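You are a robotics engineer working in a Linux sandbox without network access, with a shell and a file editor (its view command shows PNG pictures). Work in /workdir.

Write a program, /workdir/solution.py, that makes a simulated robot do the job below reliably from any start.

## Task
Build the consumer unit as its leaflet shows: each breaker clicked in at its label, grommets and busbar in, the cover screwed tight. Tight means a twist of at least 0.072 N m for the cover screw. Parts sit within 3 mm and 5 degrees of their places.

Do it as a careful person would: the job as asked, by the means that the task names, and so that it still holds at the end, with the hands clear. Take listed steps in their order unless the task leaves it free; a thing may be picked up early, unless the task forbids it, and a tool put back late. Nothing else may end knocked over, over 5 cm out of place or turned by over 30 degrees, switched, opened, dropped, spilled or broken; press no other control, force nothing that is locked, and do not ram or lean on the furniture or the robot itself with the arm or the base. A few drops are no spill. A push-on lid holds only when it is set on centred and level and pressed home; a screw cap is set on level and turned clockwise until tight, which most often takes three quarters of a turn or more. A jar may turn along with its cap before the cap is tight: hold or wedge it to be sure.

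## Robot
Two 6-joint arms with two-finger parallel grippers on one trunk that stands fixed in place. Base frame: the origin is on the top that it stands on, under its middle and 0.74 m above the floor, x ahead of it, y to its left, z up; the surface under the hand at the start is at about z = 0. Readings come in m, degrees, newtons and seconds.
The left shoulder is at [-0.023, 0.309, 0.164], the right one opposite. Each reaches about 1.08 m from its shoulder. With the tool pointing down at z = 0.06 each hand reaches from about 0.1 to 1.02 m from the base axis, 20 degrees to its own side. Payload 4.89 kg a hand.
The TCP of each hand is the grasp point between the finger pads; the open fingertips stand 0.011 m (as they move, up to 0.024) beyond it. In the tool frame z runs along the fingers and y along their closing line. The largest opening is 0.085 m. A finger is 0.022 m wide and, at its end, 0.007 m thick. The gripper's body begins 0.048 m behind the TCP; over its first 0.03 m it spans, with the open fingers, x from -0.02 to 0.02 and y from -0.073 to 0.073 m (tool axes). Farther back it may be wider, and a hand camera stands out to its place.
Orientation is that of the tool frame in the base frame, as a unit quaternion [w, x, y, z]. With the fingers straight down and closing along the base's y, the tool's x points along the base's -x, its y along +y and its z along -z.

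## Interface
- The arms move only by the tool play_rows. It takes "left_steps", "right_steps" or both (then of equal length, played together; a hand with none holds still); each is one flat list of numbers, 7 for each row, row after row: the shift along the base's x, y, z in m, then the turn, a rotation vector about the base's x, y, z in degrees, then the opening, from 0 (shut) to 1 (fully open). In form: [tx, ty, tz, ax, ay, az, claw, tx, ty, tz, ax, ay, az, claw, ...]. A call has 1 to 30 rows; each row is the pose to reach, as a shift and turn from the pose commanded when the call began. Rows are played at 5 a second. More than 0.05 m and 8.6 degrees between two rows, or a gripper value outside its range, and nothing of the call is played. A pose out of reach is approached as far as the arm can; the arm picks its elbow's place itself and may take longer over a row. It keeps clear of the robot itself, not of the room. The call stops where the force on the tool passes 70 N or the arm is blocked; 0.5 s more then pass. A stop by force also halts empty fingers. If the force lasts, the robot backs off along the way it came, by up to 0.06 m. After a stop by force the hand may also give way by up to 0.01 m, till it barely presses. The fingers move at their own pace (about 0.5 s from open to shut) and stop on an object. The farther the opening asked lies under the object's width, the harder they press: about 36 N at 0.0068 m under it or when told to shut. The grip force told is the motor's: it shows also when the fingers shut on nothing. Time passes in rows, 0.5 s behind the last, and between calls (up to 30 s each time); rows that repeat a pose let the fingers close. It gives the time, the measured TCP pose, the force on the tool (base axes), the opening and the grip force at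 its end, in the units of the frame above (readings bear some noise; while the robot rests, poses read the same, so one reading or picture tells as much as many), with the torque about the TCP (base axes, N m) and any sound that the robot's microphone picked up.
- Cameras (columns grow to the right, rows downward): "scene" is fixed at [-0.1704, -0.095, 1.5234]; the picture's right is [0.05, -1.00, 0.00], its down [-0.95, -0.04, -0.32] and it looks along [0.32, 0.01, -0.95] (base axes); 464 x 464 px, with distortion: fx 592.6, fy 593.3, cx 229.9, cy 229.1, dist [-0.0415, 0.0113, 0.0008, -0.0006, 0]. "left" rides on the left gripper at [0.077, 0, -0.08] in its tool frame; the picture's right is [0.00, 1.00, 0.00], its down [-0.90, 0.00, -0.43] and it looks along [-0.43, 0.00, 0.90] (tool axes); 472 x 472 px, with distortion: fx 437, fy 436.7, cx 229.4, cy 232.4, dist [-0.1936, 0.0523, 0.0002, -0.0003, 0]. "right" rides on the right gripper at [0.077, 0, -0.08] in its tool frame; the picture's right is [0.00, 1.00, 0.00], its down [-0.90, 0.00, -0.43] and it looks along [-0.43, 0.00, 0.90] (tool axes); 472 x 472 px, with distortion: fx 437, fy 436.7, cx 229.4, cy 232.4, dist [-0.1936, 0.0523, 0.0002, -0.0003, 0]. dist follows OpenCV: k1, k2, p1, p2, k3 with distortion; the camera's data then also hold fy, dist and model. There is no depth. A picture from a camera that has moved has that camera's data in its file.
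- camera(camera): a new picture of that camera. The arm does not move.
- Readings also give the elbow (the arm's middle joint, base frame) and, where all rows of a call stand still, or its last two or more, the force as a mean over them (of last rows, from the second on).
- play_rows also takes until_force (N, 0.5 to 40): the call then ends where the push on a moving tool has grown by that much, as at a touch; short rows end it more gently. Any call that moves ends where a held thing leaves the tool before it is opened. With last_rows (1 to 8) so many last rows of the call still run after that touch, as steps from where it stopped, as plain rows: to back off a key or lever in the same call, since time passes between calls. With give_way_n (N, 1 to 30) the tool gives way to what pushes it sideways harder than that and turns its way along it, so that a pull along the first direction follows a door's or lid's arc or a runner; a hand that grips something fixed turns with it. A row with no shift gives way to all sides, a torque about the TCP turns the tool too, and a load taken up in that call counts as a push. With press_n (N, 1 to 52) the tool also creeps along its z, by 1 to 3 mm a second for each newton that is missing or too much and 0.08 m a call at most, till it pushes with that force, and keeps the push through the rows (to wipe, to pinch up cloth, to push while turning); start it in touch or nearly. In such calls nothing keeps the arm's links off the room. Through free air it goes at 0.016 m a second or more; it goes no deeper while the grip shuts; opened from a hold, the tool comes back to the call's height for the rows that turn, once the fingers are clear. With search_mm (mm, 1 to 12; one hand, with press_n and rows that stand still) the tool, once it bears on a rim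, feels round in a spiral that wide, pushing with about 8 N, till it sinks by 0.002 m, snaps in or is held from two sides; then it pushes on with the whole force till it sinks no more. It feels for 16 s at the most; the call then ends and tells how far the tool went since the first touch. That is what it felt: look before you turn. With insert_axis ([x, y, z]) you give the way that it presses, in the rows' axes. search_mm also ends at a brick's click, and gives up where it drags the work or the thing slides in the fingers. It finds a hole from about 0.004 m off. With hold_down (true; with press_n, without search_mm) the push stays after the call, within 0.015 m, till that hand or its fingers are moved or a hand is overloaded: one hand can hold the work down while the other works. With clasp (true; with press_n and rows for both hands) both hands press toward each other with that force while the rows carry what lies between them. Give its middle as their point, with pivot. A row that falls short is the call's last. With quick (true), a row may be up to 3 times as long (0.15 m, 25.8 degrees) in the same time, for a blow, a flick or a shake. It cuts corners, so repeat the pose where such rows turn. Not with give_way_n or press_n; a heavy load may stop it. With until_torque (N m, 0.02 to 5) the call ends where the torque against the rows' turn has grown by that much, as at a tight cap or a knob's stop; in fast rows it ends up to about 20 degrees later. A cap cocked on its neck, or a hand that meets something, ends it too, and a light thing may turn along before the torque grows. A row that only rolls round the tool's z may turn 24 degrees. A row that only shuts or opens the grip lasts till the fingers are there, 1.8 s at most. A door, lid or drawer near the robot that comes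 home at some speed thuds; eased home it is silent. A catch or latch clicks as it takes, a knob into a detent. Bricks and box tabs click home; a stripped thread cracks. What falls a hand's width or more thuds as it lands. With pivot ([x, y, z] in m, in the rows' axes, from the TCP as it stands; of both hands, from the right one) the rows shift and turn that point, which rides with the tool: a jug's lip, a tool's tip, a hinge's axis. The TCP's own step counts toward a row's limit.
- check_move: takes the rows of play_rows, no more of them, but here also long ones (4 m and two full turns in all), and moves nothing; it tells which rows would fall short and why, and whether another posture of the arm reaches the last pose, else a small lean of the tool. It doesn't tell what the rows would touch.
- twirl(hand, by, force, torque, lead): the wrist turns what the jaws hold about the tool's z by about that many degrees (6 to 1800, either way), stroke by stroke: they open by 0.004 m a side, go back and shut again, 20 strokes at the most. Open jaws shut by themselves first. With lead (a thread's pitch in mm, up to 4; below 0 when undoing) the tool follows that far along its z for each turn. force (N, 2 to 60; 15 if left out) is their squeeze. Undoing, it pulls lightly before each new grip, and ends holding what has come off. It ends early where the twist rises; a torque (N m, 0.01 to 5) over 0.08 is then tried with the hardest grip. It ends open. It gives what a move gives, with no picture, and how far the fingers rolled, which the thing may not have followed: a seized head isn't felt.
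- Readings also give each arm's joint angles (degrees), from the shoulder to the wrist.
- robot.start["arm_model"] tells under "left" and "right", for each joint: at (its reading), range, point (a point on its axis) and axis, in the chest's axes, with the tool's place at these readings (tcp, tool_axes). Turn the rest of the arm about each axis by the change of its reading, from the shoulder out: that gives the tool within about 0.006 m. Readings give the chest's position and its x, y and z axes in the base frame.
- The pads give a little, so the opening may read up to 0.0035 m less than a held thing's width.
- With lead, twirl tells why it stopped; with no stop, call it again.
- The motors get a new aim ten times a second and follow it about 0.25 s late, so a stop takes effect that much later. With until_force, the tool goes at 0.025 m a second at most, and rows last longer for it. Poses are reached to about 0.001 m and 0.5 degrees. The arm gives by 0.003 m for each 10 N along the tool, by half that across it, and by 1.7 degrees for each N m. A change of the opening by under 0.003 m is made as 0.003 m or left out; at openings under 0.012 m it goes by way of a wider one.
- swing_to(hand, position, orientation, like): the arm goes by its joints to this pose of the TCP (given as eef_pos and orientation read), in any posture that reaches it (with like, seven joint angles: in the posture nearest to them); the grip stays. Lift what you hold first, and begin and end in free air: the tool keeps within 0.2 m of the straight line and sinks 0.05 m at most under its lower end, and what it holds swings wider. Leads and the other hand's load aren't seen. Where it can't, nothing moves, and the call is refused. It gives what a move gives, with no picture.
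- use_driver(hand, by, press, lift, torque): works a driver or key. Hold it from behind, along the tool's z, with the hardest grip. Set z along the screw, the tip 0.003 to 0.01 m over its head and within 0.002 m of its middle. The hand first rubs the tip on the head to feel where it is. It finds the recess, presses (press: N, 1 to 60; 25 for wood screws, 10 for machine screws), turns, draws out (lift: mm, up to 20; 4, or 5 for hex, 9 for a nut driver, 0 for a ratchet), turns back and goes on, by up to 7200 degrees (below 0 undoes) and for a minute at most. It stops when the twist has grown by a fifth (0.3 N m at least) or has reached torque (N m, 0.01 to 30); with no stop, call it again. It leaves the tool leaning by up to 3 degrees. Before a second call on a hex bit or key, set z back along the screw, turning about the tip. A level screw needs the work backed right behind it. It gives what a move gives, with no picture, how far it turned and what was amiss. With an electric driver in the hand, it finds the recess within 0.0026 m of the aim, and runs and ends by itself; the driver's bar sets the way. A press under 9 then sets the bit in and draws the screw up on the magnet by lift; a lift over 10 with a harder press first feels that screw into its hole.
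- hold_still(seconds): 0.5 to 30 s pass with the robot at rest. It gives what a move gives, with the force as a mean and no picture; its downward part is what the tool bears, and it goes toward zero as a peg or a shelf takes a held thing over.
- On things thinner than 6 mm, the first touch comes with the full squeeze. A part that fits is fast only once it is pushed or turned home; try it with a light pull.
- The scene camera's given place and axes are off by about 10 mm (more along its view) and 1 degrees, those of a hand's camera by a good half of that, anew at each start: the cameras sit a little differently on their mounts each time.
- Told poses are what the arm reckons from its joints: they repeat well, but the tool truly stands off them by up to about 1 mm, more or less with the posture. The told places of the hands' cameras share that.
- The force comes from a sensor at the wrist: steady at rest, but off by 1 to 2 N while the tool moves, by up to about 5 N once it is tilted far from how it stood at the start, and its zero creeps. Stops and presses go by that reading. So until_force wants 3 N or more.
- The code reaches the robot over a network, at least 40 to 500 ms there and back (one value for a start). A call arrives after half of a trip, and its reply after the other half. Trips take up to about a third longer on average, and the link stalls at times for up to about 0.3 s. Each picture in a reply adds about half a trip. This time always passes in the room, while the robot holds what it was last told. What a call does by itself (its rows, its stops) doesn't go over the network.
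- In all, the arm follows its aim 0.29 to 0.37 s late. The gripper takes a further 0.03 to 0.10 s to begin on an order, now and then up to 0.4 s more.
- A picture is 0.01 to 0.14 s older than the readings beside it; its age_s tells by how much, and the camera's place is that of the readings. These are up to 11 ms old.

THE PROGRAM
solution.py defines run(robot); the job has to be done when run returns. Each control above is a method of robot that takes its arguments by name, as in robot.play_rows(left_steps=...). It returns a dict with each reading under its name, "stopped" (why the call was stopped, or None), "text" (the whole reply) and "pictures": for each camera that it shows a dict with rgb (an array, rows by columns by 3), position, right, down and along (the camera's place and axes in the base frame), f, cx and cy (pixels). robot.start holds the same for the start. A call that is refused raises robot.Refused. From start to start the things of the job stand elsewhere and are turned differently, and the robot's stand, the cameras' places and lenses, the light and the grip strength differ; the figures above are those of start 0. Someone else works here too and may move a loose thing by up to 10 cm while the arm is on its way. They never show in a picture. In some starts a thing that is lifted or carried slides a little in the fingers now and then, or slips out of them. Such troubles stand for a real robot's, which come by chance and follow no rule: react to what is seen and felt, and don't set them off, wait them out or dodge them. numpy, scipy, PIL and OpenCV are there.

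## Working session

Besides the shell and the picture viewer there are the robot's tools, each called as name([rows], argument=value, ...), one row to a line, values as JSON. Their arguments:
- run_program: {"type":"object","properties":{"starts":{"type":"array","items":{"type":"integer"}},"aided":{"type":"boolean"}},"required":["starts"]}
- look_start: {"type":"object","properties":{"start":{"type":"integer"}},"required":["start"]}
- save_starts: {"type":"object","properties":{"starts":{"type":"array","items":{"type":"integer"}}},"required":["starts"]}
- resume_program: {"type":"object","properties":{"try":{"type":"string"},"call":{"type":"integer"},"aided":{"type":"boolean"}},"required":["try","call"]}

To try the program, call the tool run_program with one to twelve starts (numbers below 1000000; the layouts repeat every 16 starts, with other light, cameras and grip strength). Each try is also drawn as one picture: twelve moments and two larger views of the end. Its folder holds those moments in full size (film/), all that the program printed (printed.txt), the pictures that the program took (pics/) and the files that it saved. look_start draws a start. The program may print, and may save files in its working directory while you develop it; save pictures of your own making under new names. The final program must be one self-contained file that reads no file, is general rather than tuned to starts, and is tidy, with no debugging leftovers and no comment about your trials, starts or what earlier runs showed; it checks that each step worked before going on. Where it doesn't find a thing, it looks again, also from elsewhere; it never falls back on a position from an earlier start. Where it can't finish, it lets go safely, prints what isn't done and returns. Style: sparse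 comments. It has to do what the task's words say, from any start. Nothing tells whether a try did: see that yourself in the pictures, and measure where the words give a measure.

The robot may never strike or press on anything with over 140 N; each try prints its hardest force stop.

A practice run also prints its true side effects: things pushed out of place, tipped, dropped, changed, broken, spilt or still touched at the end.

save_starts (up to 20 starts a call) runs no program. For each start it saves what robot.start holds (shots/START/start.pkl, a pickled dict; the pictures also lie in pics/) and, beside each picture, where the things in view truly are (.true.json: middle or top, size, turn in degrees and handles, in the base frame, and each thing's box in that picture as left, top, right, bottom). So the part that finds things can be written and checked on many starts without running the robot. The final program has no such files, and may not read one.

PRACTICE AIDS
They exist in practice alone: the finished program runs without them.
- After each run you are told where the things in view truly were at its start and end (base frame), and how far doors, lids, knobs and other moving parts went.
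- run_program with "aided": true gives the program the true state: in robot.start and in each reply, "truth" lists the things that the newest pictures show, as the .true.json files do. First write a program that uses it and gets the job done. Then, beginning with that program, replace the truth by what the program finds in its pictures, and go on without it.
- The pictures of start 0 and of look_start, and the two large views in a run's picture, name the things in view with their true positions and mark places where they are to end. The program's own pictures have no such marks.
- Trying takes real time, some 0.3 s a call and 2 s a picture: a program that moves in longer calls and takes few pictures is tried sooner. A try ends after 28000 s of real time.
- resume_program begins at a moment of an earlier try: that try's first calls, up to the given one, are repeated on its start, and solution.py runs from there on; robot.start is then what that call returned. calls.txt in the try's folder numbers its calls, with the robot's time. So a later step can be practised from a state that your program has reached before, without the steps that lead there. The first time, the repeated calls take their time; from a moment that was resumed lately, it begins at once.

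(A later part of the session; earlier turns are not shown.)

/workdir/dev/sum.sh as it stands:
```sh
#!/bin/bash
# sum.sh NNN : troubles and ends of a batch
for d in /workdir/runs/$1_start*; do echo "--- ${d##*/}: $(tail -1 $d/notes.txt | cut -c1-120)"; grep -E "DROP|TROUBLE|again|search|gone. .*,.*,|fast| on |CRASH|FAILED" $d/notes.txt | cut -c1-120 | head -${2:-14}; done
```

run_program(starts=[81,82,83,84,85,86,87,96], aided=true)

```text
start 81: the program ran to its end; ended at 1444 s after 504 calls; force stops 0; side effects: none; picture: runs/040_start81/film.png
truly, at the start (base frame, m): comb busbar middle [0.121, -0.15, 0.014], turned -179.0 degrees; cable grommet middle [0.179, 0.254, 0.015], turned 123.0 degrees; cable grommet middle [0.244, 0.178, 0.015], turned -133.0 degrees; cable grommet middle [0.115, 0.008, 0.015], turned -24.0 degrees; consumer unit cover middle [0.375, 0.305, 0.013], turned -81.0 degrees; earth leakage breaker middle [0.133, -0.244, 0.018], turned -26.0 degrees; oven breaker middle [0.25, -0.308, 0.041], turned -95.0 degrees; hob breaker middle [0.348, -0.188, 0.041], turned -95.0 degrees; socket breaker middle [0.386, -0.424, 0.041], turned -72.0 degrees; fan breaker middle [0.251, -0.236, 0.041], turned -92.0 degrees; lighting breaker middle [0.38, -0.294, 0.041], turned -63.0 degrees; blanking piece middle [0.26, -0.388, 0.036], turned -67.0 degrees; electric cross screwdriver middle [0.482, -0.302, 0.159], turned -85.0 degrees; way bar (green end pushed in: it drives in; red: o middle [0.478, -0.302, 0.108], slid to 0.005 (shut -0.005, open 0.005); electric cross screwdriver shaft middle [0.483, -0.301, 0.055], turned to 0.0 degrees (shut 0.0, open 360.0); tool block middle [0.483, -0.301, 0.035], turned -85.0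 degrees
truly, at the end (base frame, m): consumer unit cover middle [0.355, -0.015, 0.09], turned -90.0 degrees; main switch middle [0.355, 0.057, 0.058], turned -90.0 degrees; earth leakage breaker middle [0.355, 0.021, 0.058], turned -90.0 degrees; oven breaker middle [0.355, -0.006, 0.058], turned -90.0 degrees; hob breaker middle [0.355, -0.024, 0.058], turned -90.0 degrees; socket breaker middle [0.355, -0.042, 0.058], turned -90.0 degrees; fan breaker middle [0.355, -0.06, 0.058], turned -90.0 degrees; lighting breaker middle [0.355, -0.078, 0.058], turned -90.0 degrees; blanking piece middle [0.355, -0.096, 0.053], turned 90.0 degrees; cover screw middle [0.355, -0.119, 0.081], turned 175.0 degrees
truly, parts that move: way bar (green end pushed in: it drives in; red: o slides from -5 (shut) to 5 (open) mm: 5 at the start, 5 to 5 on the way, 5 at the end; electric cross screwdriver shaft turns from 0 (shut) to 360 (open) degrees: 0 at the start, -4708 to 0 on the way, -4708 at the end

start 82: the program ran to its end; ended at 1154 s after 463 calls; force stops 0; side effects: none; picture: runs/040_start82/film.png
truly, at the start (base frame, m): comb busbar middle [0.132, 0.036, 0.014], turned 50.0 degrees; cable grommet middle [0.149, 0.242, 0.015], turned -23.0 degrees; cable grommet middle [0.21, 0.16, 0.023], turned -90.0 degrees; cable grommet middle [0.21, 0.1, 0.023], turned -90.0 degrees; consumer unit cover middle [0.361, 0.274, 0.013], turned -97.0 degrees; main switch middle [0.02, -0.166, 0.018], turned 127.0 degrees; earth leakage breaker middle [0.189, -0.136, 0.018], turned 76.0 degrees; oven breaker middle [0.223, -0.306, 0.041], turned -87.0 degrees; hob breaker middle [0.383, -0.212, 0.041], turned -89.0 degrees; socket breaker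 middle [0.376, -0.358, 0.041], turned -86.0 degrees; fan breaker middle [0.261, -0.24, 0.041], turned -82.0 degrees; lighting breaker middle [0.381, -0.29, 0.041], turned -66.0 degrees; blanking piece middle [0.146, -0.256, 0.036], turned -80.0 degrees; consumer unit leaflet middle [0.579, 0.022, 0.133], turned -90.0 degrees; electric cross screwdriver middle [0.504, -0.285, 0.159], turned -108.0 degrees; way bar (green end pushed in: it drives in; red: o middle [0.5, -0.283, 0.108], slid to 0.005 (shut -0.005, open 0.005)
truly, at the end (base frame, m): cable grommet middle [0.429, -0.075, 0.067], turned -90.0 degrees; cable grommet middle [0.429, -0.015, 0.067], turned -90.0 degrees; cable grommet middle [0.429, 0.045, 0.067], turned -90.0 degrees; consumer unit cover middle [0.355, -0.014, 0.09], turned -90.0 degrees; main switch middle [0.355, 0.057, 0.058], turned -90.0 degrees; earth leakage breaker middle [0.355, 0.021, 0.058], turned -90.0 degrees; oven breaker middle [0.355, -0.006, 0.058], turned -90.0 degrees; hob breaker middle [0.355, -0.024, 0.058], turned -90.0 degrees; socket breaker middle [0.355, -0.042, 0.058], turned -90.0 degrees; fan breaker middle [0.355, -0.06, 0.058], turned -90.0 degrees; lighting breaker middle [0.355, -0.078, 0.058], turned -90.0 degrees; blanking piece middle [0.355, -0.096, 0.053], turned 90.0 degrees; cover screw middle [0.355, 0.089, 0.081], turned 6.0 degrees; cover screw middle [0.355, -0.119, 0.081], turned 140.0 degrees
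truly, parts that move: way bar (green end pushed in: it drives in; red: o slides from -5 (shut) to 5 (open) mm: 5 at the start, 5 to 5 on the way, 5 at the end; electric cross screwdriver shaft turns from 0 (shut) to 360 (open) degrees: 0 at the start, 0 to 0 on the way, 0 at the end

start 83: the program ran to its end; ended at 1175 s after 431 calls; force stops 0; side effects: none; picture: runs/040_start83/film.png
truly, at the start (base frame, m): comb busbar middle [0.106, 0.051, 0.014], turned 134.0 degrees; cable grommet middle [0.262, 0.238, 0.015], turned 82.0 degrees; cable grommet middle [0.102, 0.137, 0.015], turned -57.0 degrees; cable grommet middle [0.246, 0.083, 0.015], turned 167.0 degrees; consumer unit cover middle [0.362, 0.369, 0.013], turned -89.0 degrees; earth leakage breaker middle [0.135, -0.06, 0.018], turned 73.0 degrees; oven breaker middle [0.2, -0.149, 0.041], turned -107.0 degrees; hob breaker middle [0.369, -0.144, 0.041], turned -95.0 degrees; socket breaker middle [0.413, -0.27, 0.041], turned -114.0 degrees; fan breaker middle [0.229, -0.235, 0.041], turned -69.0 degrees; lighting breaker middle [0.332, -0.192, 0.041], turned -98.0 degrees; blanking piece middle [0.348, -0.353, 0.036], turned -69.0 degrees; cover screw middle [0.125, 0.319, 0.003], turned -155.0 degrees; consumer unit leaflet middle [0.593, 0.1, 0.133], turned -95.0 degrees; electric cross screwdriver middle [0.532, -0.26, 0.159], turned -65.0 degrees; way bar (green end pushed in: it drives in; red: o middle [0.528, -0.262, 0.108], slid to 0.005 (shut -0.005, open 0.005)
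truly, at the end (base frame, m): cable grommet middle [0.429, 0.035, 0.067], turned 90.0 degrees; cable grommet middle [0.429, 0.095, 0.067], turned -90.0 degrees; cable grommet middle [0.429, -0.025, 0.067], turned 90.0 degrees; consumer unit cover middle [0.355, 0.035, 0.09], turned -90.0 degrees; main switch middle [0.355, 0.107, 0.058], turned -90.0 degrees; earth leakage breaker middle [0.355, 0.071, 0.058], turned -90.0 degrees; oven breaker middle [0.355, 0.044, 0.058], turned -90.0 degrees; hob breaker middle [0.355, 0.026, 0.058], turned -90.0 degrees; socket breaker middle [0.355, 0.008, 0.058], turned -90.0 degrees; fan breaker middle [0.355, -0.01, 0.058], turned -90.0 degrees; lighting breaker middle [0.355, -0.028, 0.058], turned -90.0 degrees; blanking piece middle [0.355, -0.046, 0.053], turned 90.0 degrees; cover screw middle [0.125, 0.319, 0.003], turned -155.0 degrees; cover screw middle [0.355, 0.139, 0.086], turned 74.0 degrees
truly, parts that move: way bar (green end pushed in: it drives in; red: o slides from -5 (shut) to 5 (open) mm: 5 at the start, 5 to 5 on the way, 5 at the end; electric cross screwdriver shaft turns from 0 (shut) to 360 (open) degrees: 0 at the start, 0 to 0 on the way, 0 at the end
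FAILED screw 2 no hand can get at the screw

start 84: the program ran to its end; ended at 1358 s after 513 calls; force stops 0; side effects: none; picture: runs/040_start84/film.png
truly, at the start (base frame, m): comb busbar middle [0.161, -0.038, 0.014], turned -83.0 degrees; cable grommet middle [0.145, 0.254, 0.015], turned 129.0 degrees; cable grommet middle [0.094, 0.112, 0.015], turned 75.0 degrees; cable grommet middle [0.098, 0.013, 0.015], turned -172.0 degrees; consumer unit cover middle [0.35, 0.3, 0.013], turned -106.0 degrees; main switch middle [0.347, -0.442, 0.018], turned -132.0 degrees; earth leakage breaker middle [0.092, -0.128, 0.018], turned 18.0 degrees; oven breaker middle [0.21, -0.208, 0.041], turned -71.0 degrees; hob breaker middle [0.44, -0.195, 0.041], turned -103.0 degrees; socket breaker middle [0.366, -0.362, 0.041], turned -111.0 degrees; fan breaker middle [0.219, -0.307, 0.041], turned -93.0 degrees; lighting breaker middle [0.336, -0.225, 0.041], turned -94.0 degrees; blanking piece middle [0.227, -0.392, 0.036], turned -123.0 degrees; cover screw middle [0.193, 0.358, 0.004], turned 67.0 degrees; cover screw middle [0.129, 0.213, 0.003], turned 109.0 degrees; electric cross screwdriver middle [0.502, -0.294, 0.159], turned -80.0 degrees
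truly, at the end (base frame, m): cable grommet middle [0.428, -0.074, 0.067], turned 90.0 degrees; cable grommet middle [0.429, -0.015, 0.067], turned 90.0 degrees; cable grommet middle [0.429, 0.045, 0.067], turned -90.0 degrees; consumer unit cover middle [0.355, -0.015, 0.09], turned -90.0 degrees; main switch middle [0.355, 0.057, 0.058], turned -90.0 degrees; earth leakage breaker middle [0.355, 0.021, 0.058], turned -90.0 degrees; oven breaker middle [0.355, -0.006, 0.058], turned -90.0 degrees; hob breaker middle [0.355, -0.024, 0.058], turned -90.0 degrees; socket breaker middle [0.355, -0.042, 0.058], turned -90.0 degrees; fan breaker middle [0.355, -0.06, 0.058], turned -90.0 degrees; lighting breaker middle [0.355, -0.078, 0.058], turned -90.0 degrees; blanking piece middle [0.355, -0.096, 0.053], turned 90.0 degrees; cover screw middle [0.355, -0.119, 0.081], turned 108.0 degrees; cover screw middle [0.355, 0.089, 0.081], turned -7.0 degrees
truly, parts that move: way bar (green end pushed in: it drives in; red: o slides from -5 (shut) to 5 (open) mm: 5 at the start, 5 to 5 on the way, 5 at the end

start 85: the program ran to its end; ended at 1679 s after 602 calls; force stops 0; side effects: none; picture: runs/040_start85/film.png
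truly, at the start (base frame, m): comb busbar middle [0.128, -0.077, 0.014], turned 109.0 degrees; cable grommet middle [0.129, 0.079, 0.015], turned 105.0 degrees; cable grommet middle [0.261, 0.14, 0.015], turned 22.0 degrees; cable grommet middle [0.178, 0.1, 0.015], turned -120.0 degrees; consumer unit cover middle [0.346, 0.303, 0.013], turned 106.0 degrees; main switch middle [0.446, -0.407, 0.018], turned 55.0 degrees; earth leakage breaker middle [0.159, -0.204, 0.018], turned -20.0 degrees; oven breaker middle [0.321, -0.326, 0.041], turned -88.0 degrees; hob breaker middle [0.285, -0.198, 0.041], turned -77.0 degrees; socket breaker middle [0.286, -0.407, 0.041], turned -103.0 degrees; fan breaker middle [0.256, -0.252, 0.041], turned -80.0 degrees; lighting breaker middle [0.415, -0.193, 0.041], turned -108.0 degrees; consumer unit leaflet middle [0.57, 0.082, 0.133], turned -88.0 degrees; electric cross screwdriver middle [0.522, -0.266, 0.159], turned -94.0 degrees; way bar (green end pushed in: it drives in; red: o middle [0.518, -0.266, 0.108], slid to 0.005 (shut -0.005, open 0.005); electric cross screwdriver shaft middle [0.523, -0.266, 0.055], turned to 0.0 degrees (shut 0.0, open 360.0)
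truly, at the end (base frame, m): comb busbar middle [0.119, -0.135, 0.014], turned 134.0 degrees; cable grommet middle [0.429, 0.045, 0.067], turned 90.0 degrees; cable grommet middle [0.429, -0.075, 0.067], turned 90.0 degrees; cable grommet middle [0.429, -0.015, 0.067], turned -91.0 degrees; consumer unit cover middle [0.346, 0.303, 0.013], turned 106.0 degrees; main switch middle [0.355, 0.057, 0.058], turned -90.0 degrees; earth leakage breaker middle [0.355, 0.021, 0.058], turned -90.0 degrees; oven breaker middle [0.355, -0.006, 0.058], turned -90.0 degrees; hob breaker middle [0.355, -0.024, 0.058], turned -90.0 degrees; socket breaker middle [0.355, -0.042, 0.058], turned -90.0 degrees; fan breaker middle [0.355, -0.06, 0.058], turned -90.0 degrees; lighting breaker middle [0.355, -0.078, 0.058], turned -90.0 degrees; blanking piece middle [0.355, -0.096, 0.053], turned 90.0 degrees; cover screw middle [0.161, 0.32, 0.004], turned 7.0 degrees; cover screw middle [0.128, 0.268, 0.003], turned 110.0 degrees
truly, parts that move: way bar (green end pushed in: it drives in; red: o slides from -5 (shut) to 5 (open) mm: 5 at the start, 5 to 5 on the way, 5 at the end; electric cross screwdriver shaft turns from 0 (shut) to 360 (open) degrees: 0 at the start, 0 to 0 on the way, 0 at the end
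FAILED busbar the busbar slipped

start 86: the program ran to its end; ended at 1383 s after 510 calls; force stops 0; side effects: none; picture: runs/040_start86/film.png
truly, at the start (base frame, m): comb busbar middle [0.12, -0.012, 0.014], turned 89.0 degrees; cable grommet middle [0.142, 0.229, 0.015], turned 0.0 degrees; cable grommet middle [0.327, 0.149, 0.015], turned 155.0 degrees; cable grommet middle [0.174, 0.061, 0.015], turned -52.0 degrees; consumer unit cover middle [0.36, 0.301, 0.013], turned 86.0 degrees; main switch middle [0.508, -0.409, 0.018], turned -46.0 degrees; earth leakage breaker middle [0.117, -0.177, 0.018], turned 95.0 degrees; oven breaker middle [0.377, -0.308, 0.041], turned -97.0 degrees; hob breaker middle [0.366, -0.209, 0.041], turned -107.0 degrees; socket breaker middle [0.379, -0.36, 0.041], turned -96.0 degrees; fan breaker middle [0.175, -0.275, 0.041], turned -84.0 degrees; lighting breaker middle [0.259, -0.211, 0.041], turned -85.0 degrees; blanking piece middle [0.255, -0.369, 0.036], turned -103.0 degrees; cover screw middle [0.087, 0.272, 0.003], turned -74.0 degrees; consumer unit leaflet middle [0.613, 0.033, 0.133], turned -93.0 degrees; electric cross screwdriver middle [0.531, -0.278, 0.159], turned -89.0 degrees
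truly, at the end (base frame, m): cable grommet middle [0.429, -0.075, 0.067], turned 90.0 degrees; cable grommet middle [0.429, -0.015, 0.067], turned 90.0 degrees; cable grommet middle [0.428, 0.045, 0.067], turned -90.0 degrees; consumer unit cover middle [0.355, -0.015, 0.09], turned -90.0 degrees; main switch middle [0.355, 0.057, 0.058], turned -90.0 degrees; earth leakage breaker middle [0.355, 0.021, 0.058], turned -90.0 degrees; oven breaker middle [0.355, -0.006, 0.058], turned -90.0 degrees; hob breaker middle [0.355, -0.024, 0.058], turned -90.0 degrees; socket breaker middle [0.355, -0.042, 0.058], turned -90.0 degrees; fan breaker middle [0.355, -0.06, 0.058], turned -90.0 degrees; lighting breaker middle [0.355, -0.078, 0.058], turned -90.0 degrees; blanking piece middle [0.355, -0.096, 0.053], turned 90.0 degrees; cover screw middle [0.355, 0.089, 0.081], turned 0.0 degrees
truly, parts that move: way bar (green end pushed in: it drives in; red: o slides from -5 (shut) to 5 (open) mm: 5 at the start, 5 to 5 on the way, 5 at the end; electric cross screwdriver shaft turns from 0 (shut) to 360 (open) degrees: 0 at the start, 0 to 0 on the way, 0 at the end

start 87: the program ran to its end; ended at 1445 s after 552 calls; force stops 0; side effects: none; picture: runs/040_start87/film.png
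truly, at the start (base frame, m): comb busbar middle [0.136, 0.058, 0.014], turned 91.0 degrees; cable grommet middle [0.105, 0.226, 0.015], turned -38.0 degrees; cable grommet middle [0.097, 0.134, 0.015], turned -11.0 degrees; cable grommet middle [0.174, 0.071, 0.015], turned 156.0 degrees; consumer unit cover middle [0.37, 0.322, 0.013], turned 15.0 degrees; main switch middle [0.443, -0.439, 0.018], turned 93.0 degrees; earth leakage breaker middle [0.192, -0.18, 0.018], turned -128.0 degrees; oven breaker middle [0.281, -0.316, 0.041], turned -68.0 degrees; hob breaker middle [0.351, -0.183, 0.041], turned -98.0 degrees; socket breaker middle [0.337, -0.416, 0.041], turned -97.0 degrees; lighting breaker middle [0.348, -0.244, 0.041], turned -94.0 degrees; blanking piece middle [0.306, -0.369, 0.036], turned -91.0 degrees; electric cross screwdriver middle [0.482, -0.281, 0.159], turned -107.0 degrees; way bar (green end pushed in: it drives in; red: o middle [0.478, -0.28, 0.108], slid to 0.005 (shut -0.005, open 0.005); electric cross screwdriver shaft middle [0.483, -0.281, 0.055], turned to 0.0 degrees (shut 0.0, open 360.0); tool block middle [0.483, -0.281, 0.035], turned -107.0 degrees
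truly, at the end (base frame, m): cable grommet middle [0.429, -0.074, 0.067], turned -90.0 degrees; cable grommet middle [0.429, 0.045, 0.067], turned -90.0 degrees; cable grommet middle [0.429, -0.015, 0.067], turned 90.0 degrees; consumer unit cover middle [0.355, -0.015, 0.09], turned -90.0 degrees; main switch middle [0.355, 0.057, 0.058], turned -90.0 degrees; earth leakage breaker middle [0.355, 0.021, 0.058], turned -90.0 degrees; oven breaker middle [0.355, -0.006, 0.058], turned -90.0 degrees; hob breaker middle [0.355, -0.024, 0.058], turned -90.0 degrees; socket breaker middle [0.355, -0.042, 0.058], turned -90.0 degrees; fan breaker middle [0.355, -0.06, 0.058], turned -90.0 degrees; lighting breaker middle [0.355, -0.078, 0.058], turned -90.0 degrees; blanking piece middle [0.355, -0.096, 0.053], turned -90.0 degrees; cover screw middle [0.355, 0.089, 0.081], turned -38.0 degrees
truly, parts that move: way bar (green end pushed in: it drives in; red: o slides from -5 (shut) to 5 (open) mm: 5 at the start, 5 to 5 on the way, 5 at the end; electric cross screwdriver shaft turns from 0 (shut) to 360 (open) degrees: 0 at the start, 0 to 0 on the way, 0 at the end

start 96: the program ran to its end; ended at 1515 s after 536 calls; force stops 1, the hardest at 70 N; side effects: none; picture: runs/040_start96/film.png
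truly, at the start (base frame, m): comb busbar middle [0.121, 0.03, 0.014], turned 97.0 degrees; cable grommet middle [0.248, 0.208, 0.015], turned -46.0 degrees; cable grommet middle [0.084, 0.134, 0.015], turned -62.0 degrees; cable grommet middle [0.175, 0.102, 0.015], turned 36.0 degrees; consumer unit cover middle [0.376, 0.268, 0.013], turned -92.0 degrees; main switch middle [0.485, -0.407, 0.018], turned 166.0 degrees; earth leakage breaker middle [0.183, -0.152, 0.018], turned 86.0 degrees; hob breaker middle [0.436, -0.18, 0.041], turned -83.0 degrees; socket breaker middle [0.371, -0.32, 0.041], turned -82.0 degrees; fan breaker middle [0.188, -0.236, 0.041], turned -96.0 degrees; lighting breaker middle [0.303, -0.24, 0.041], turned -104.0 degrees; electric cross screwdriver middle [0.492, -0.271, 0.159], turned -72.0 degrees; way bar (green end pushed in: it drives in; red: o middle [0.488, -0.273, 0.108], slid to 0.005 (shut -0.005, open 0.005); electric cross screwdriver shaft middle [0.493, -0.271, 0.055], turned to 0.0 degrees (shut 0.0, open 360.0); tool block middle [0.493, -0.271, 0.035], turned -72.0 degrees; consumer unit leaflet middle [0.6, 0.086, 0.133], turned -86.0 degrees
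truly, at the end (base frame, m): consumer unit cover middle [0.355, -0.015, 0.09], turned -90.0 degrees; main switch middle [0.355, 0.057, 0.058], turned -90.0 degrees; earth leakage breaker middle [0.355, 0.021, 0.058], turned -90.0 degrees; oven breaker middle [0.355, -0.006, 0.058], turned -90.0 degrees; hob breaker middle [0.355, -0.024, 0.058], turned -90.0 degrees; socket breaker middle [0.355, -0.042, 0.058], turned -90.0 degrees; fan breaker middle [0.355, -0.06, 0.058], turned -90.0 degrees; lighting breaker middle [0.355, -0.078, 0.058], turned -90.0 degrees; blanking piece middle [0.355, -0.096, 0.053], turned 90.0 degrees; cover screw middle [0.355, -0.119, 0.081], turned 175.0 degrees
truly, parts that move: way bar (green end pushed in: it drives in; red: o slides from -5 (shut) to 5 (open) mm: 5 at the start, 5 to 5 on the way, 5 at the end; electric cross screwdriver shaft turns from 0 (shut) to 360 (open) degrees: 0 at the start, -4683.9 to 0 on the way, -4683.9 at the end
```

```bash
cd /workdir; ls; wc -l src/*.py; dev/sum.sh 040 | cut -c1-220 | head -120
```

```text
dev
pics
runs
shots
solution.py
src
start0
v
   162 src/a_geom.py
   167 src/b_shapes.py
   235 src/c_view.py
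   195 src/d_room.py
   231 src/e_find.py
   121 src/e_heap.py
    75 src/e_screw.py
   153 src/f_parts.py
   206 src/g_arm.py
   246 src/h_bench.py
   168 src/i_plan.py
   387 src/j_work.py
    46 src/k_run.py
  2392 total
--- 040_start81: 502 == DONE 1436 910 136 373
100 search [0.17, -0.56, -0.66] [0.2, -0.3, 1.0]
119 search [0.09, -0.26, 0.2] [0.2, -0.3, 1.1]
178 TROUBLE the earth leakage breaker has moved
185 search 3 [] [0.09, -0.22, 0.02] [1.0, -0.0, -0.01]
356 search [-0.77, -0.83, -0.36] [0.0, 0.0, -3.1]
--- 040_start82: 461 == DONE 1146 777 111 376
84 search [-0.19, -0.31, -0.34] [0.0, -0.5, 0.3]
258 search [1.1, -0.1, 3.8] [-0.9, 0.2, 0.9]
284 search [-1.9, -0.4, 5.9] [-0.5, -0.1, 0.5]
--- 040_start83: 430 == FAILED screw 2 no hand can get at the screw
83 search [-0.26, -0.84, -0.3] [0.3, 0.6, 1.0]
101 search [-0.09, 0.04, -0.53] [0.4, -0.3, 0.6]
172 TROUBLE the earth leakage breaker has moved
179 search 3 [] [0.04, -0.13, 0.02] [1.0, -0.0, -0.01]
430 == FAILED screw 2 no hand can get at the screw
--- 040_start84: 511 == DONE 1351 899 144 369
172 TROUBLE the earth leakage breaker has moved
179 search 3 [] [0.1, -0.22, 0.02] [1.0, -0.01, -0.0]
331 search [-0.6, 0.2, 5.0] [0.5, 0.0, 0.1]
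--- 040_start85: 601 == FAILED busbar the busbar slipped
117 search [-0.85, 0.09, -1.03] [8.1, -7.7, 1.3]
319 search [-0.47, -0.24, 0.16] [0.7, 0.1, 1.1]
334 TROUBLE the busbar slipped
340 search 3 ['busbar'] [0.1, -0.14, 0.01] [0.0, -0.0, 1.0]
347 search 6 ['busbar'] [0.1, -0.14, 0.01] [0.0, -0.0, 1.0]
353 search 9 [] [0.1, -0.14, 0.01] [-0.0, -0.01, -1.0]
601 == FAILED busbar the busbar slipped
--- 040_start86: 508 == DONE 1376 901 135 373
--- 040_start87: 550 == DONE 1438 986 206 380
60 TROUBLE the grommet slipped
67 search 3 [] [0.11, 0.23, 0.01] [-0.0, 0.01, 1.0]
92 TROUBLE the grommet slipped
99 search 3 [] [0.16, 0.15, 0.0] [0.0, -1.0, -0.0]
352 search [-0.7, -2.3, 3.1] [-0.3, 0.6, 2.0]
353 on [-0.7, -2.3, 3.1] [0.2, 0.1, 1.9]
--- 040_start96: 534 == DONE 1508 1012 205 387
118 TROUBLE there is no free way for the right arm
118 TROUBLE there is no free way for the right arm
316 search [-1.6, 0.1, 5.6] [0.2, -0.9, -0.4]
380 TROUBLE the left hand fell short
388 TROUBLE something is in the way of the screw
403 TROUBLE the right hand fell short
411 TROUBLE the right hand fell short
420 TROUBLE something is in the way of the screw
```

```bash
cd /workdir; cat src/h_bench.py src/i_plan.py
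```

```text
# ---------------------------------------------------------------- what is on the table

NEARBY, WIDE = spread((6, 6, 0.4), (0.4, 0.4, 5)), (14, 8, 4, 3, 2, 2)


def block_out(x, y, height):
    return Thing("unseen", Shape([box("grey", x, y, (0, height))], 10000), pose())


def misfits(parts, T, views, others):
    """How unlike each of these parts of one kind the thing at T is; breakers differ by their levers."""
    if parts[0].paint is None:
        return [0] * len(parts)
    shape = breaker_shape(BREAKERS[parts[0].paint][1], "red")
    levers = [contrast(tones(shape, place, views, others), "red", "white") for place in (T, T @ HALF_TURN)]
    return [(max if part.paint == "white" else min)(unlikeness(lever, part.paint) for lever in levers) for part in parts]


def fit_part(part, T, views, others, loyalty=0.0, **options):
    """Like fit, but whichever way round the part shows best; the other way has to win by loyalty."""
    fits = [fit(part.shape, place, views, others=others, **options) for place in part.look_alikes(T)]
    return max(fits, key=lambda f: (f[1] - 0.4) * f[2] + loyalty * (f is fits[0]))


class Bench:
    """The robot, and what it knows of the table."""

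    def __init__(self, robot):
        self.robot = robot
        self.arms = [Arm(self, name) for name in HANDS]
        self.things, self.lost, self.specks, self.shunned, self.floor = [], inventory(), [], [], 0.27
        self.unseen = [block_out((710, 1500), 1500, 420)] + [Thing("foot", FLANGE, pose(a.chain.base)) for a in self.arms]
        self.stands = [MAST[0]] + [Thing("foot", FOOT, pose(arm.chain.base)) for arm in self.arms]

    def obstacles(self):
        return self.things + self.unseen

    def named(self, name):
        return [t for t in self.things if t.name == name]

    def besides(self, *things):
        return [t for t in self.things if t not in things]

    def find_box(self):
        for arm in self.arms:
            for x, y in itertools.product((0.35, 0.2, 0.5), (0, -0.22, 0.22, -0.44, 0.44)):
                view = arm.look_at((x, y, 0), 0.46, angles((10, 25)))
                if view is not None:
                    T, score, count = spot_box(view, np.array([x, y]), 0.1, pose(), 180)
                    if score > 0.6 and count > 200:
                        return T
        raise Trouble("the box is nowhere to be seen")

    def calibrate(self, arm, T):
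        views, side = [], np.sign(arm.chain.base[1])
        for sights in (((110, 25), (45, 45), (0, 5), (-45, 45), (-110, 25)), ((80, 15), (20, 30), (-20, 30), (-80, 15))):
            for yaw, lean in sights:
                views.append(arm.look_at(T[:3, 3] + 0.04 * Z, 0.36, angles((lean, 25), side * yaw + np.array([-20, 0, 20]))))
            views = [v for v in views if v]
            arm.box, score = calibrate(arm.mount, T, views)
            if score > 0.55:
                return views
        raise Trouble(f"the {arm.name} camera's pictures of the box don't agree")

    def sights(self, arm, shifted):
        """Points that this hand looks at to scan its side of the table."""
        points = [self.centre + [x, y, 0] for k, y in enumerate(np.linspace(-0.42, 0.42, 7))
                  for x in ((-0.22, 0.05), (0.05, -0.22))[k % 2]]
        own = points[6:] if arm.name == "left" else points[:6][::-1]
        return [p + shifted * np.array([0.05, 0.03, 0]) for p in own]

    def scan(self, arm, k=0):
        leans = ((0, 15, 30), (20, 30, 5), (30, 15, 0))[k]
        return [v for v in (arm.look_at(p, 0.41, angles(leans)) for p in self.sights(arm, (0, 1, -1)[k])) if v]

    def survey(self):
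        T, views = self.find_box(), []
        self.centre = T[:3, 3] * [1, 1, 0]
        self.area = np.array([(-0.06, self.centre[1] - 0.58), (0.67, self.centre[1] + 0.62)])
        for arm in self.arms:
            views += self.calibrate(arm, T) + self.scan(arm)
            T = arm.box
        self.box = Thing("box", BASE, blend(self.arms[0].box, self.arms[1].box, 0.5))
        self.things = [self.box]
        for k in range(3):
            views += [view for arm in self.arms[::-1] if k for view in self.scan(arm, k)]
            survey = Survey(views, *self.area)
            self.take_stock(survey, k)
            if not self.lost:
                break
        for part in [part for part in self.lost if part.kind.grips]:
            self.search(part)
        self.specks, self.labels = self.likely_screws(survey, 4), self.read_labels(views)
        self.fence()

    def fence(self):
        """From here on the hands may go low, except beyond what has been looked at."""
        for (_, y), s in zip(self.area, (-1, 1)):
            self.unseen += [block_out((160, 1500), (y / MM, s * 2000), 70),
                            block_out((440, 1500), (y / MM - s * 40, s * 2000), 275),
                            block_out(1500, (s * max(abs(y) / MM + 150, 720), s * 2000), 200)]
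        self.floor = 0.1

    def place(self, part, T):
        part.T, part.felt = T, False
        self.lost.remove(part)
        self.things.append(part)

    def take_stock(self, survey, depth, hints=()):
        """Places the lost things that the survey shows, the large ones first; the others get their likeliest poses.

        depth is 0 for the first survey; later ones allow for more."""
        def add(*names, least=0.55):
            lost = {KINDS[name]: [part for part in self.lost if part.kind is KINDS[name]] for name in names}
            wanted = [(kind, kind.plain, kind.rests[:None if depth else kind.usual], len(parts)) for kind, parts in lost.items() if parts]
            best = survey.pick_out(wanted, self.things + self.stands, depth > 0, self.slots() + list(hints))
            found = [thing for score, thing in best if score > least - 0.03 * depth]
            note("   best", *((names, round(s, 2), t.middle.round(3).tolist()) for s, t in best)) if depth and best else 0
            for kind, parts in lost.items():
                seen = [t for t in found if t.name is kind]
                others = [self.things + [t for t in found if t is not thing] for thing in seen]
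                costs = [misfits(parts, thing.T, survey.views, rest) for thing, rest in zip(seen, others)]
                for i, k in zip(*linear_sum_assignment(np.reshape(costs, (len(seen), len(parts))))):
                    T = seen[i].T
                    self.place(parts[k], T if kind.twin is None else fit_part(parts[k], T, survey.views, others[i], reaches=(3, 2))[0])
                for part, (_, thing) in zip((p for p in parts if p in self.lost), (f for f in best if f[1].name is kind and f[1] not in seen)):
                    part.T = thing.T

        survey.forget(self.things if depth else [])
        for name in ("cover", "rack", "holder"):
            add(name, least=0.65)
        survey.forget(self.things)
        add("leaflet")
        add("block")
        for block, driver in itertools.product(self.named("block"), [p for p in self.lost if p.name == "driver"]):
            T, score, _ = fit_part(driver, block.T @ driver.kind.rests[0], survey.views, self.things, reaches=(3, 2))
            note("driver", score)
            if score > 0.4:
                self.place(driver, T)
        survey.forget(self.things if depth else self.named("leaflet") + self.named("driver"))
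        add(1, 2, least=0.58)
        if not depth:
            self.things += survey.foreign(self.things + self.stands)
        survey.forget(self.things)
        add("grommet", "busbar", least=0.53)

    def slots(self):
        """Where grommets and busbar may stand in their rack."""
        places = [("grommet", shift(x, 0, 0.008)) for x in (-0.14, -0.08, -0.02)] + [("busbar", shift(0.1, 0, 0.0075))]
        return [(KINDS[name], T @ place) for rack in self.named("rack") for T in (rack.T, rack.T @ HALF_TURN) for name, place in places]

    def likely_screws(self, survey, most):
        survey.forget(self.things + self.stands)
        specks = [p for _, p in survey.specks(most + 8)]
        return [p for p in specks if ((p[:2] > self.area[0] + 0.06) & (p[:2] < self.area[1] - 0.06)).all()][:most]

    def on_cover(self):
        """Where a screw lies on the cover, if one does."""
        views = self.look_round(carry(self.box.T, LID_Z * Z), 0.28, 3)
        yield from glint_on_cover(self.box.T, views) if views else ()

    def look_round(self, point, distance, count, others=(), views=()):
        """So many pictures of a point from different sides, beginning with the views at hand."""
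        def fresh(yaw, lean, _):
            return all(unit(point - v.T[:3, 3]) @ rz(yaw) @ ry(-lean) @ -Z < 0.95 for v in views)

        views = list(views)
        arms = sorted(self.arms, key=lambda a: abs(np.linalg.norm(point - a.chain.base) - 0.45) + 0.15 * a.parked)
        for farther, arm in itertools.product((0, 0.1), arms):
            while len(views) < count and (
                    view := arm.look_at(point, distance + farther, [a for a in angles((20, 35, 5, 50)) if fresh(*a)], others)):
                views.append(view)
        return views

    def surveys(self, part):
        """Ever wider looks at the table, from where the part was last; with hints at how the lost parts may lie."""
        if part.T is not None:
            last, middle, views = part.T, part.middle * [1, 1, 0] + 0.03 * Z, []
            for distance, count, reach in ((0.3, 3, 0.16), (0.42, 6, 0.23), (0.3, 9, 0.23))[:2 if part.shape is SCREW else 3]:
                views = self.look_round(middle, distance, count, views=views)
                hints = [(part.kind, blend(last, dropped(part.shape, last, self.things), t)) for t in np.linspace(0, 1, 6)]
                if len(views) > 4 and part.shape is not SCREW:
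                    edges = loose_edges(views, middle, reach, self.things)
                    hints += [(kind, T) for kind in {p.kind for p in self.lost} for T in fallen_poses(kind.plain, *edges, self.things, views)]
                yield Survey(views, middle[:2] - reach, middle[:2] + reach), hints
        views = []
        for k in (1, 2):
            views += [view for arm in sorted(self.arms, key=lambda a: a.parked) for view in self.scan(arm, k)]
            yield Survey(views, *self.area), []

    def has_left(self, thing, views):
        """Whether the pictures that show its place all fail to show the thing."""
        scores = []
        for view in views:
            _, score, count = fit(thing.shape, thing.T, [view], NEARBY, reaches=WIDE[1:], others=self.besides(thing))
            scores += [score] if count > 50 else []
            if max(scores, default=0) > 0.48:
                return False
        note("gone?", thing.name, np.array(scores + [0]))
        return len(scores) > 1

    def search(self, part):
        """Finds a part that has gone astray, and any other that is seen to have moved."""
        self.things, self.lost = self.besides(part), [part]
        if part.shape is SCREW and self.find_screw(part, self.specks if part.T is None else [part.middle * [1, 1, 0]]):
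            return
        for k, (survey, hints) in enumerate(self.surveys(part)):
            for thing in [t for t in self.things if isinstance(t, Part) and not t.done and t.shape not in (SCREW, LEAFLET_BULK)]:
                if self.has_left(thing, survey.views):
                    self.things.remove(thing)
                    self.lost.append(thing)
            if any(thing.shape is not SCREW for thing in self.lost):
                self.take_stock(survey, max(1, k), hints)
            if part.shape is SCREW and part in self.lost:
                self.find_screw(part, itertools.chain(self.likely_screws(survey, 3), self.on_cover() if k % 3 == 0 else ()))
            note("search", len(survey.views), [t.name for t in self.lost], part.middle if part.T is not None else "", part.T[2, :3] if part.T is not None else "")
            if not any(thing.kind.grips for thing in self.lost):
                return
        raise Trouble("can't find the " + " and the ".join(thing.name for thing in self.lost))

    def find_screw(self, screw, specks):
        """Has a close look at one speck after the other."""
        for speck in specks:
            self.specks = [p for p in self.specks if np.linalg.norm(p - speck) > 0.008]
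            views = self.look_round(speck, 0.22, 2, self.things)
            T, score = lying_screw(speck, views, self.things, 12) if views else (None, 0)
            note("speck", speck, score)
            if score > 0.66:
                self.place(screw, T)
                return True
        return False

    def read_labels(self, views):
        """The middle of each breaker's place along the rail, by the colours of the label strip."""
        paints, ways, costs = [p for p in BREAKERS for _ in range(BREAKERS[p][1])], np.arange(-81, 82, 18) * MM, []
        for x in ways:
            P = carry(self.box.T, [(x, 0.072, 0.044), (x, 0.072, 0.0505)])
            facing = [v for v in views if unit(v.T[:3, 3] - P[0]) @ self.box.T[:3, 1] < -0.3 and v.sees(P, [self.box]).all()]
            if not facing:
                raise Trouble("the labels can't be read")
            ratio = np.median([np.log(np.divide(*(v.sample(v.project(P))[:, 0] + 1))) for v in facing], 0)
            costs.append([unlikeness(ratio, p) for p in paints])
        labels = np.array(paints)[linear_sum_assignment(costs)[1]]
        return {BREAKERS[p][0]: ways[labels == p].mean() for p in BREAKERS}


# ---------------------------------------------------------------- choosing a hand and a grip

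CARRY_Z = 0.112


def approach(tool):
    """The pose from which the hand comes in along its fingers."""
    return tool @ shift(z=-max(0.08, (0.13 - tool[2, 3]) / max(-tool[2, 2], 0.5)))


def hoist(shape, T, tool):
    """The tool pose that takes a part at T clear of all that stands on the table."""
    if shape is SCREW and T[2, 3] < 0.02:
        return approach(tool)
    return shift(z=max(0.025, CARRY_Z - carry(T, shape.corners)[:, 2].min())) @ tool


class Move:
    """Taking a part with this arm and grip to a target: a pose on the table, or at last one in the box's frame."""

    def __init__(self, cost, arm, grip, target, final):
        self.cost, self.arm, self.grip, self.target, self.final = cost, arm, grip, target, final


# Least clearances, to the room and to the robot. The hand's model has room to spare, so the last ones may still do.
ROOMY, SETTING, USUAL, TIGHT = (0.008, 0.008), (0.005, 0.004), (0.002, 0.001), (0.0005, 0.001)
SQUEEZE, BOLD = (0.0003, -0.003), (-0.006, -0.008)
STEEP, RUBBING = 0.45, 20


def is_at(T, goal):
    far, angle = apart(T, goal)
    return far < 0.0025 and angle < 3


def downward(grip, T):
    return -(T @ grip.T)[2, 2]


class Planner:
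    def __init__(self, bench, part, without=()):
        self.bench, self.part, self.without, self.spaces = bench, part, [part, *without], {}
        self.holds = list(itertools.product(bench.arms, part.kind.grips))

    def space(self, arm, gap):
        if (arm, gap) not in self.spaces:
            self.spaces[arm, gap] = arm.space(gap, without=self.without)
        return self.spaces[arm, gap]

    def cost(self, arm, grip, T, margins=USUAL):
        """How awkward it is to take or leave the part at T like this; infinite where it can't be done."""
        tool = T @ grip.T
        if tool[2, 2] > -0.05 or moved(tool, hand_balls(grip.width - 0.002))[:, 2].min() < 0.0003:
            return np.inf
        if self.space(arm, grip.opening).of_hand(tool) < margins[0]:
            return np.inf
        if self.space(arm, grip.opening).room.gaps(moved(tool, jaw_balls(grip.width, grip.opening))).min() < -0.0008:
            return np.inf
        top = hoist(self.part.shape, T, tool)
        way = [arm.chain.ik(P, margin=5) for P in (tool, blend(tool, top, 0.025 / apart(tool, top)[0]), top, approach(tool))]
        if any(q is None or q[2] < 18 or not 14 < q[4] < 166 for q in way) or np.ptp(way, axis=0).max() > 70:
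            return np.inf
        gaps = np.inf
        for q in way:
            gaps = np.minimum(gaps, self.space(arm, grip.opening).gaps(q))
            if (gaps < [*margins, 0]).any():
                return np.inf
        if min(self.space(arm, grip.opening).of_hand(P) for end in (top, approach(tool)) for P in line(tool, end, 0.015)) < margins[0]:
            return np.inf
        stretch = max(0, 40 - way[0][2]) / 40 + 0.3 * np.linalg.norm(tool[:3, 3] - arm.chain.base)
        rubs = self.space(arm, grip.width).of_hand(tool) < min(0.0003, margins[0])
        tightness = max(0, 1 - min(gaps[0], gaps[1] + 0.003) / 0.01) + np.maximum(-gaps[:2], 0) @ [500, 1000]
        return tightness + grip.cost + stretch + RUBBING * rubs

    def options(self, T, holds, margins):
        costs = [(self.cost(arm, grip, T, margins), arm, grip) for arm, grip in holds]
        return sorted((c for c in costs if c[0] < np.inf), key=lambda c: c[0])

    def endings(self, places, holds=None):
        """The ways to put the part in one of these places."""
        holds = holds or [hold for hold in self.holds if hold[1].final]
        goals = [place @ turn(rz(360 * k / self.part.ways)) for place in places for k in range(self.part.ways)]
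        moves = [Move(cost, arm, grip, goal, True) for goal in goals
                 for cost, arm, grip in self.options(self.bench.box.T @ goal, holds, TIGHT)]
        return [move for move in moves if move.cost < RUBBING] or moves

    def rests(self):
        """The part's ways to lie, beginning with the present one."""
        rests = self.part.kind.rests
        rests = rests + [rest @ HALF_TURN for rest in rests if abs(rest[2, 2]) < 0.1]
        present = max(rests, key=lambda rest: rest[2, :3] @ self.part.T[2, :3])
        return [present] + [rest for rest in rests if rest is not present]

    def spots(self, rest):
        """Free places on the table, the handiest first."""
        bench, shape = self.bench, self.part.shape
        (_, low), (_, high) = bench.area
        points = np.array(list(itertools.product(np.arange(0.12, 0.56, 0.02), np.arange(low + 0.12, high - 0.12, 0.02), [0.004])))
        specks = [Thing("speck", SCREW, pose(p)) for p in bench.specks + bench.shunned]
        solids = Solids([t for t in bench.obstacles() + bench.stands + specks if t is not self.part])
        free = solids.gaps(np.c_[points, np.zeros(len(points))])
        way = np.linalg.norm(points - self.part.middle, axis=1) + np.linalg.norm(points - bench.box.middle, axis=1)
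        rest, tried = pose(-carry(rest, shape.centre) * [1, 1, 0]) @ rest, []
        for k in np.argsort(0.15 * way - np.minimum(free, 0.09)):
            if free[k] > 0.02 and all(np.linalg.norm(points[k] - p) > 0.035 for p in tried):
                tried.append(points[k])
                places = [pose(points[k] * [1, 1, 0], rz(yaw)) @ rest for yaw in range(0, 360, 30)]
                yield [T for T in places if solids.gaps(moved(T, part_balls(shape))).min() > 0.012]

    def landings(self, rest, onward):
        """Spot by spot, the free places from which one of the onward holds, if any are given, can take the part again."""
        holds = [hold for hold in onward or () if downward(hold[1], rest) > STEEP]
        for places in itertools.islice(self.spots(rest), 30 if holds or onward is None else 0):
            yield [T for T in places if onward is None or any(self.cost(*hold, T, ROOMY) < np.inf for hold in holds)]

    def to_table(self, rest, starts, onward=None):
        """A move to the handiest landing with one of the starts, one of the best if it can be."""
        starts = [start for start in starts if downward(start[2], rest) > STEEP][:16]
        good = sum(start[0] < starts[0][0] + 2.5 for start in starts)
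        for some in filter(None, (starts[:good], starts[good:])):
            for places in self.landings(rest, onward):
                moves = [Move(first + cost - downward(grip, T), arm, grip, T, False) for T in places
                         for first, arm, grip in some for cost in [self.cost(arm, grip, T, SETTING)] if cost < np.inf]
                if moves:
                    return min(moves, key=lambda m: m.cost)
        return None

    def feeders(self, onward):
        """The holds that can lay the part down for one of the onward holds."""
        found = []
        for rest in self.rests():
            places = [T for spot in self.landings(rest, onward) for T in spot]
            found += [hold for hold in self.holds if hold not in found and downward(hold[1], rest) > STEEP
                      and any(self.cost(*hold, T, SETTING) < np.inf for T in places)]
        return found

    def starts(self, margins, failed=()):
        options = self.options(self.part.T, self.holds, margins)
        return [option for option in options if option[1:] not in failed] or [o for o in options if failed.count(o[1:]) < 3]

    def rescue(self, failed):
        """A move to the table by a makeshift grip; the part lands on one of its faces, or else as it is."""
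        part, room = self.part, Solids([t for t in self.bench.obstacles() if t is not self.part])
        fitting = (grip for grip in makeshift_grips(part.shape, part.T)
                   if room.gaps(moved(part.T @ grip.T, hand_balls(grip.opening))).min() > SQUEEZE[0]
                   and not any((np.array(apart(grip.T, tried.T)) < [0.008, 14]).all() for _, tried in failed))
        starts = (start for grip in fitting for start in self.options(part.T, [(arm, grip) for arm in self.bench.arms], SQUEEZE))
        starts = sorted(itertools.islice(starts, 60), key=lambda start: start[0])
        moves = (self.to_table(rest, starts) for rest in self.rests() + [resting(part.shape, part.T[:3, :3])])
        return next(filter(None, moves), None)

    def next_move(self, places, margins, failed=()):
        """Straight to one of the places if one grip will do, else to the table, nearer to such a grip."""
        starts, endings = self.starts(margins, failed), self.endings(places)
        endings = [end for end in endings if is_at(self.part.T, self.bench.box.T @ end.target)] or endings
        direct = [Move(cost + end.cost, arm, grip, end.target, True)
                  for cost, arm, grip in starts for end in endings if end.arm is arm and end.grip is grip]
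        if direct or not starts or self.part.name == "driver":
            return min(direct, key=lambda m: m.cost, default=None)
        onward = list(dict.fromkeys((end.arm, end.grip) for end in endings))
        for level in range(3):
            onward = self.feeders(onward) if level else onward
            for rest in self.rests():
                if move := self.to_table(rest, starts, onward):
                    return move
        return None
```

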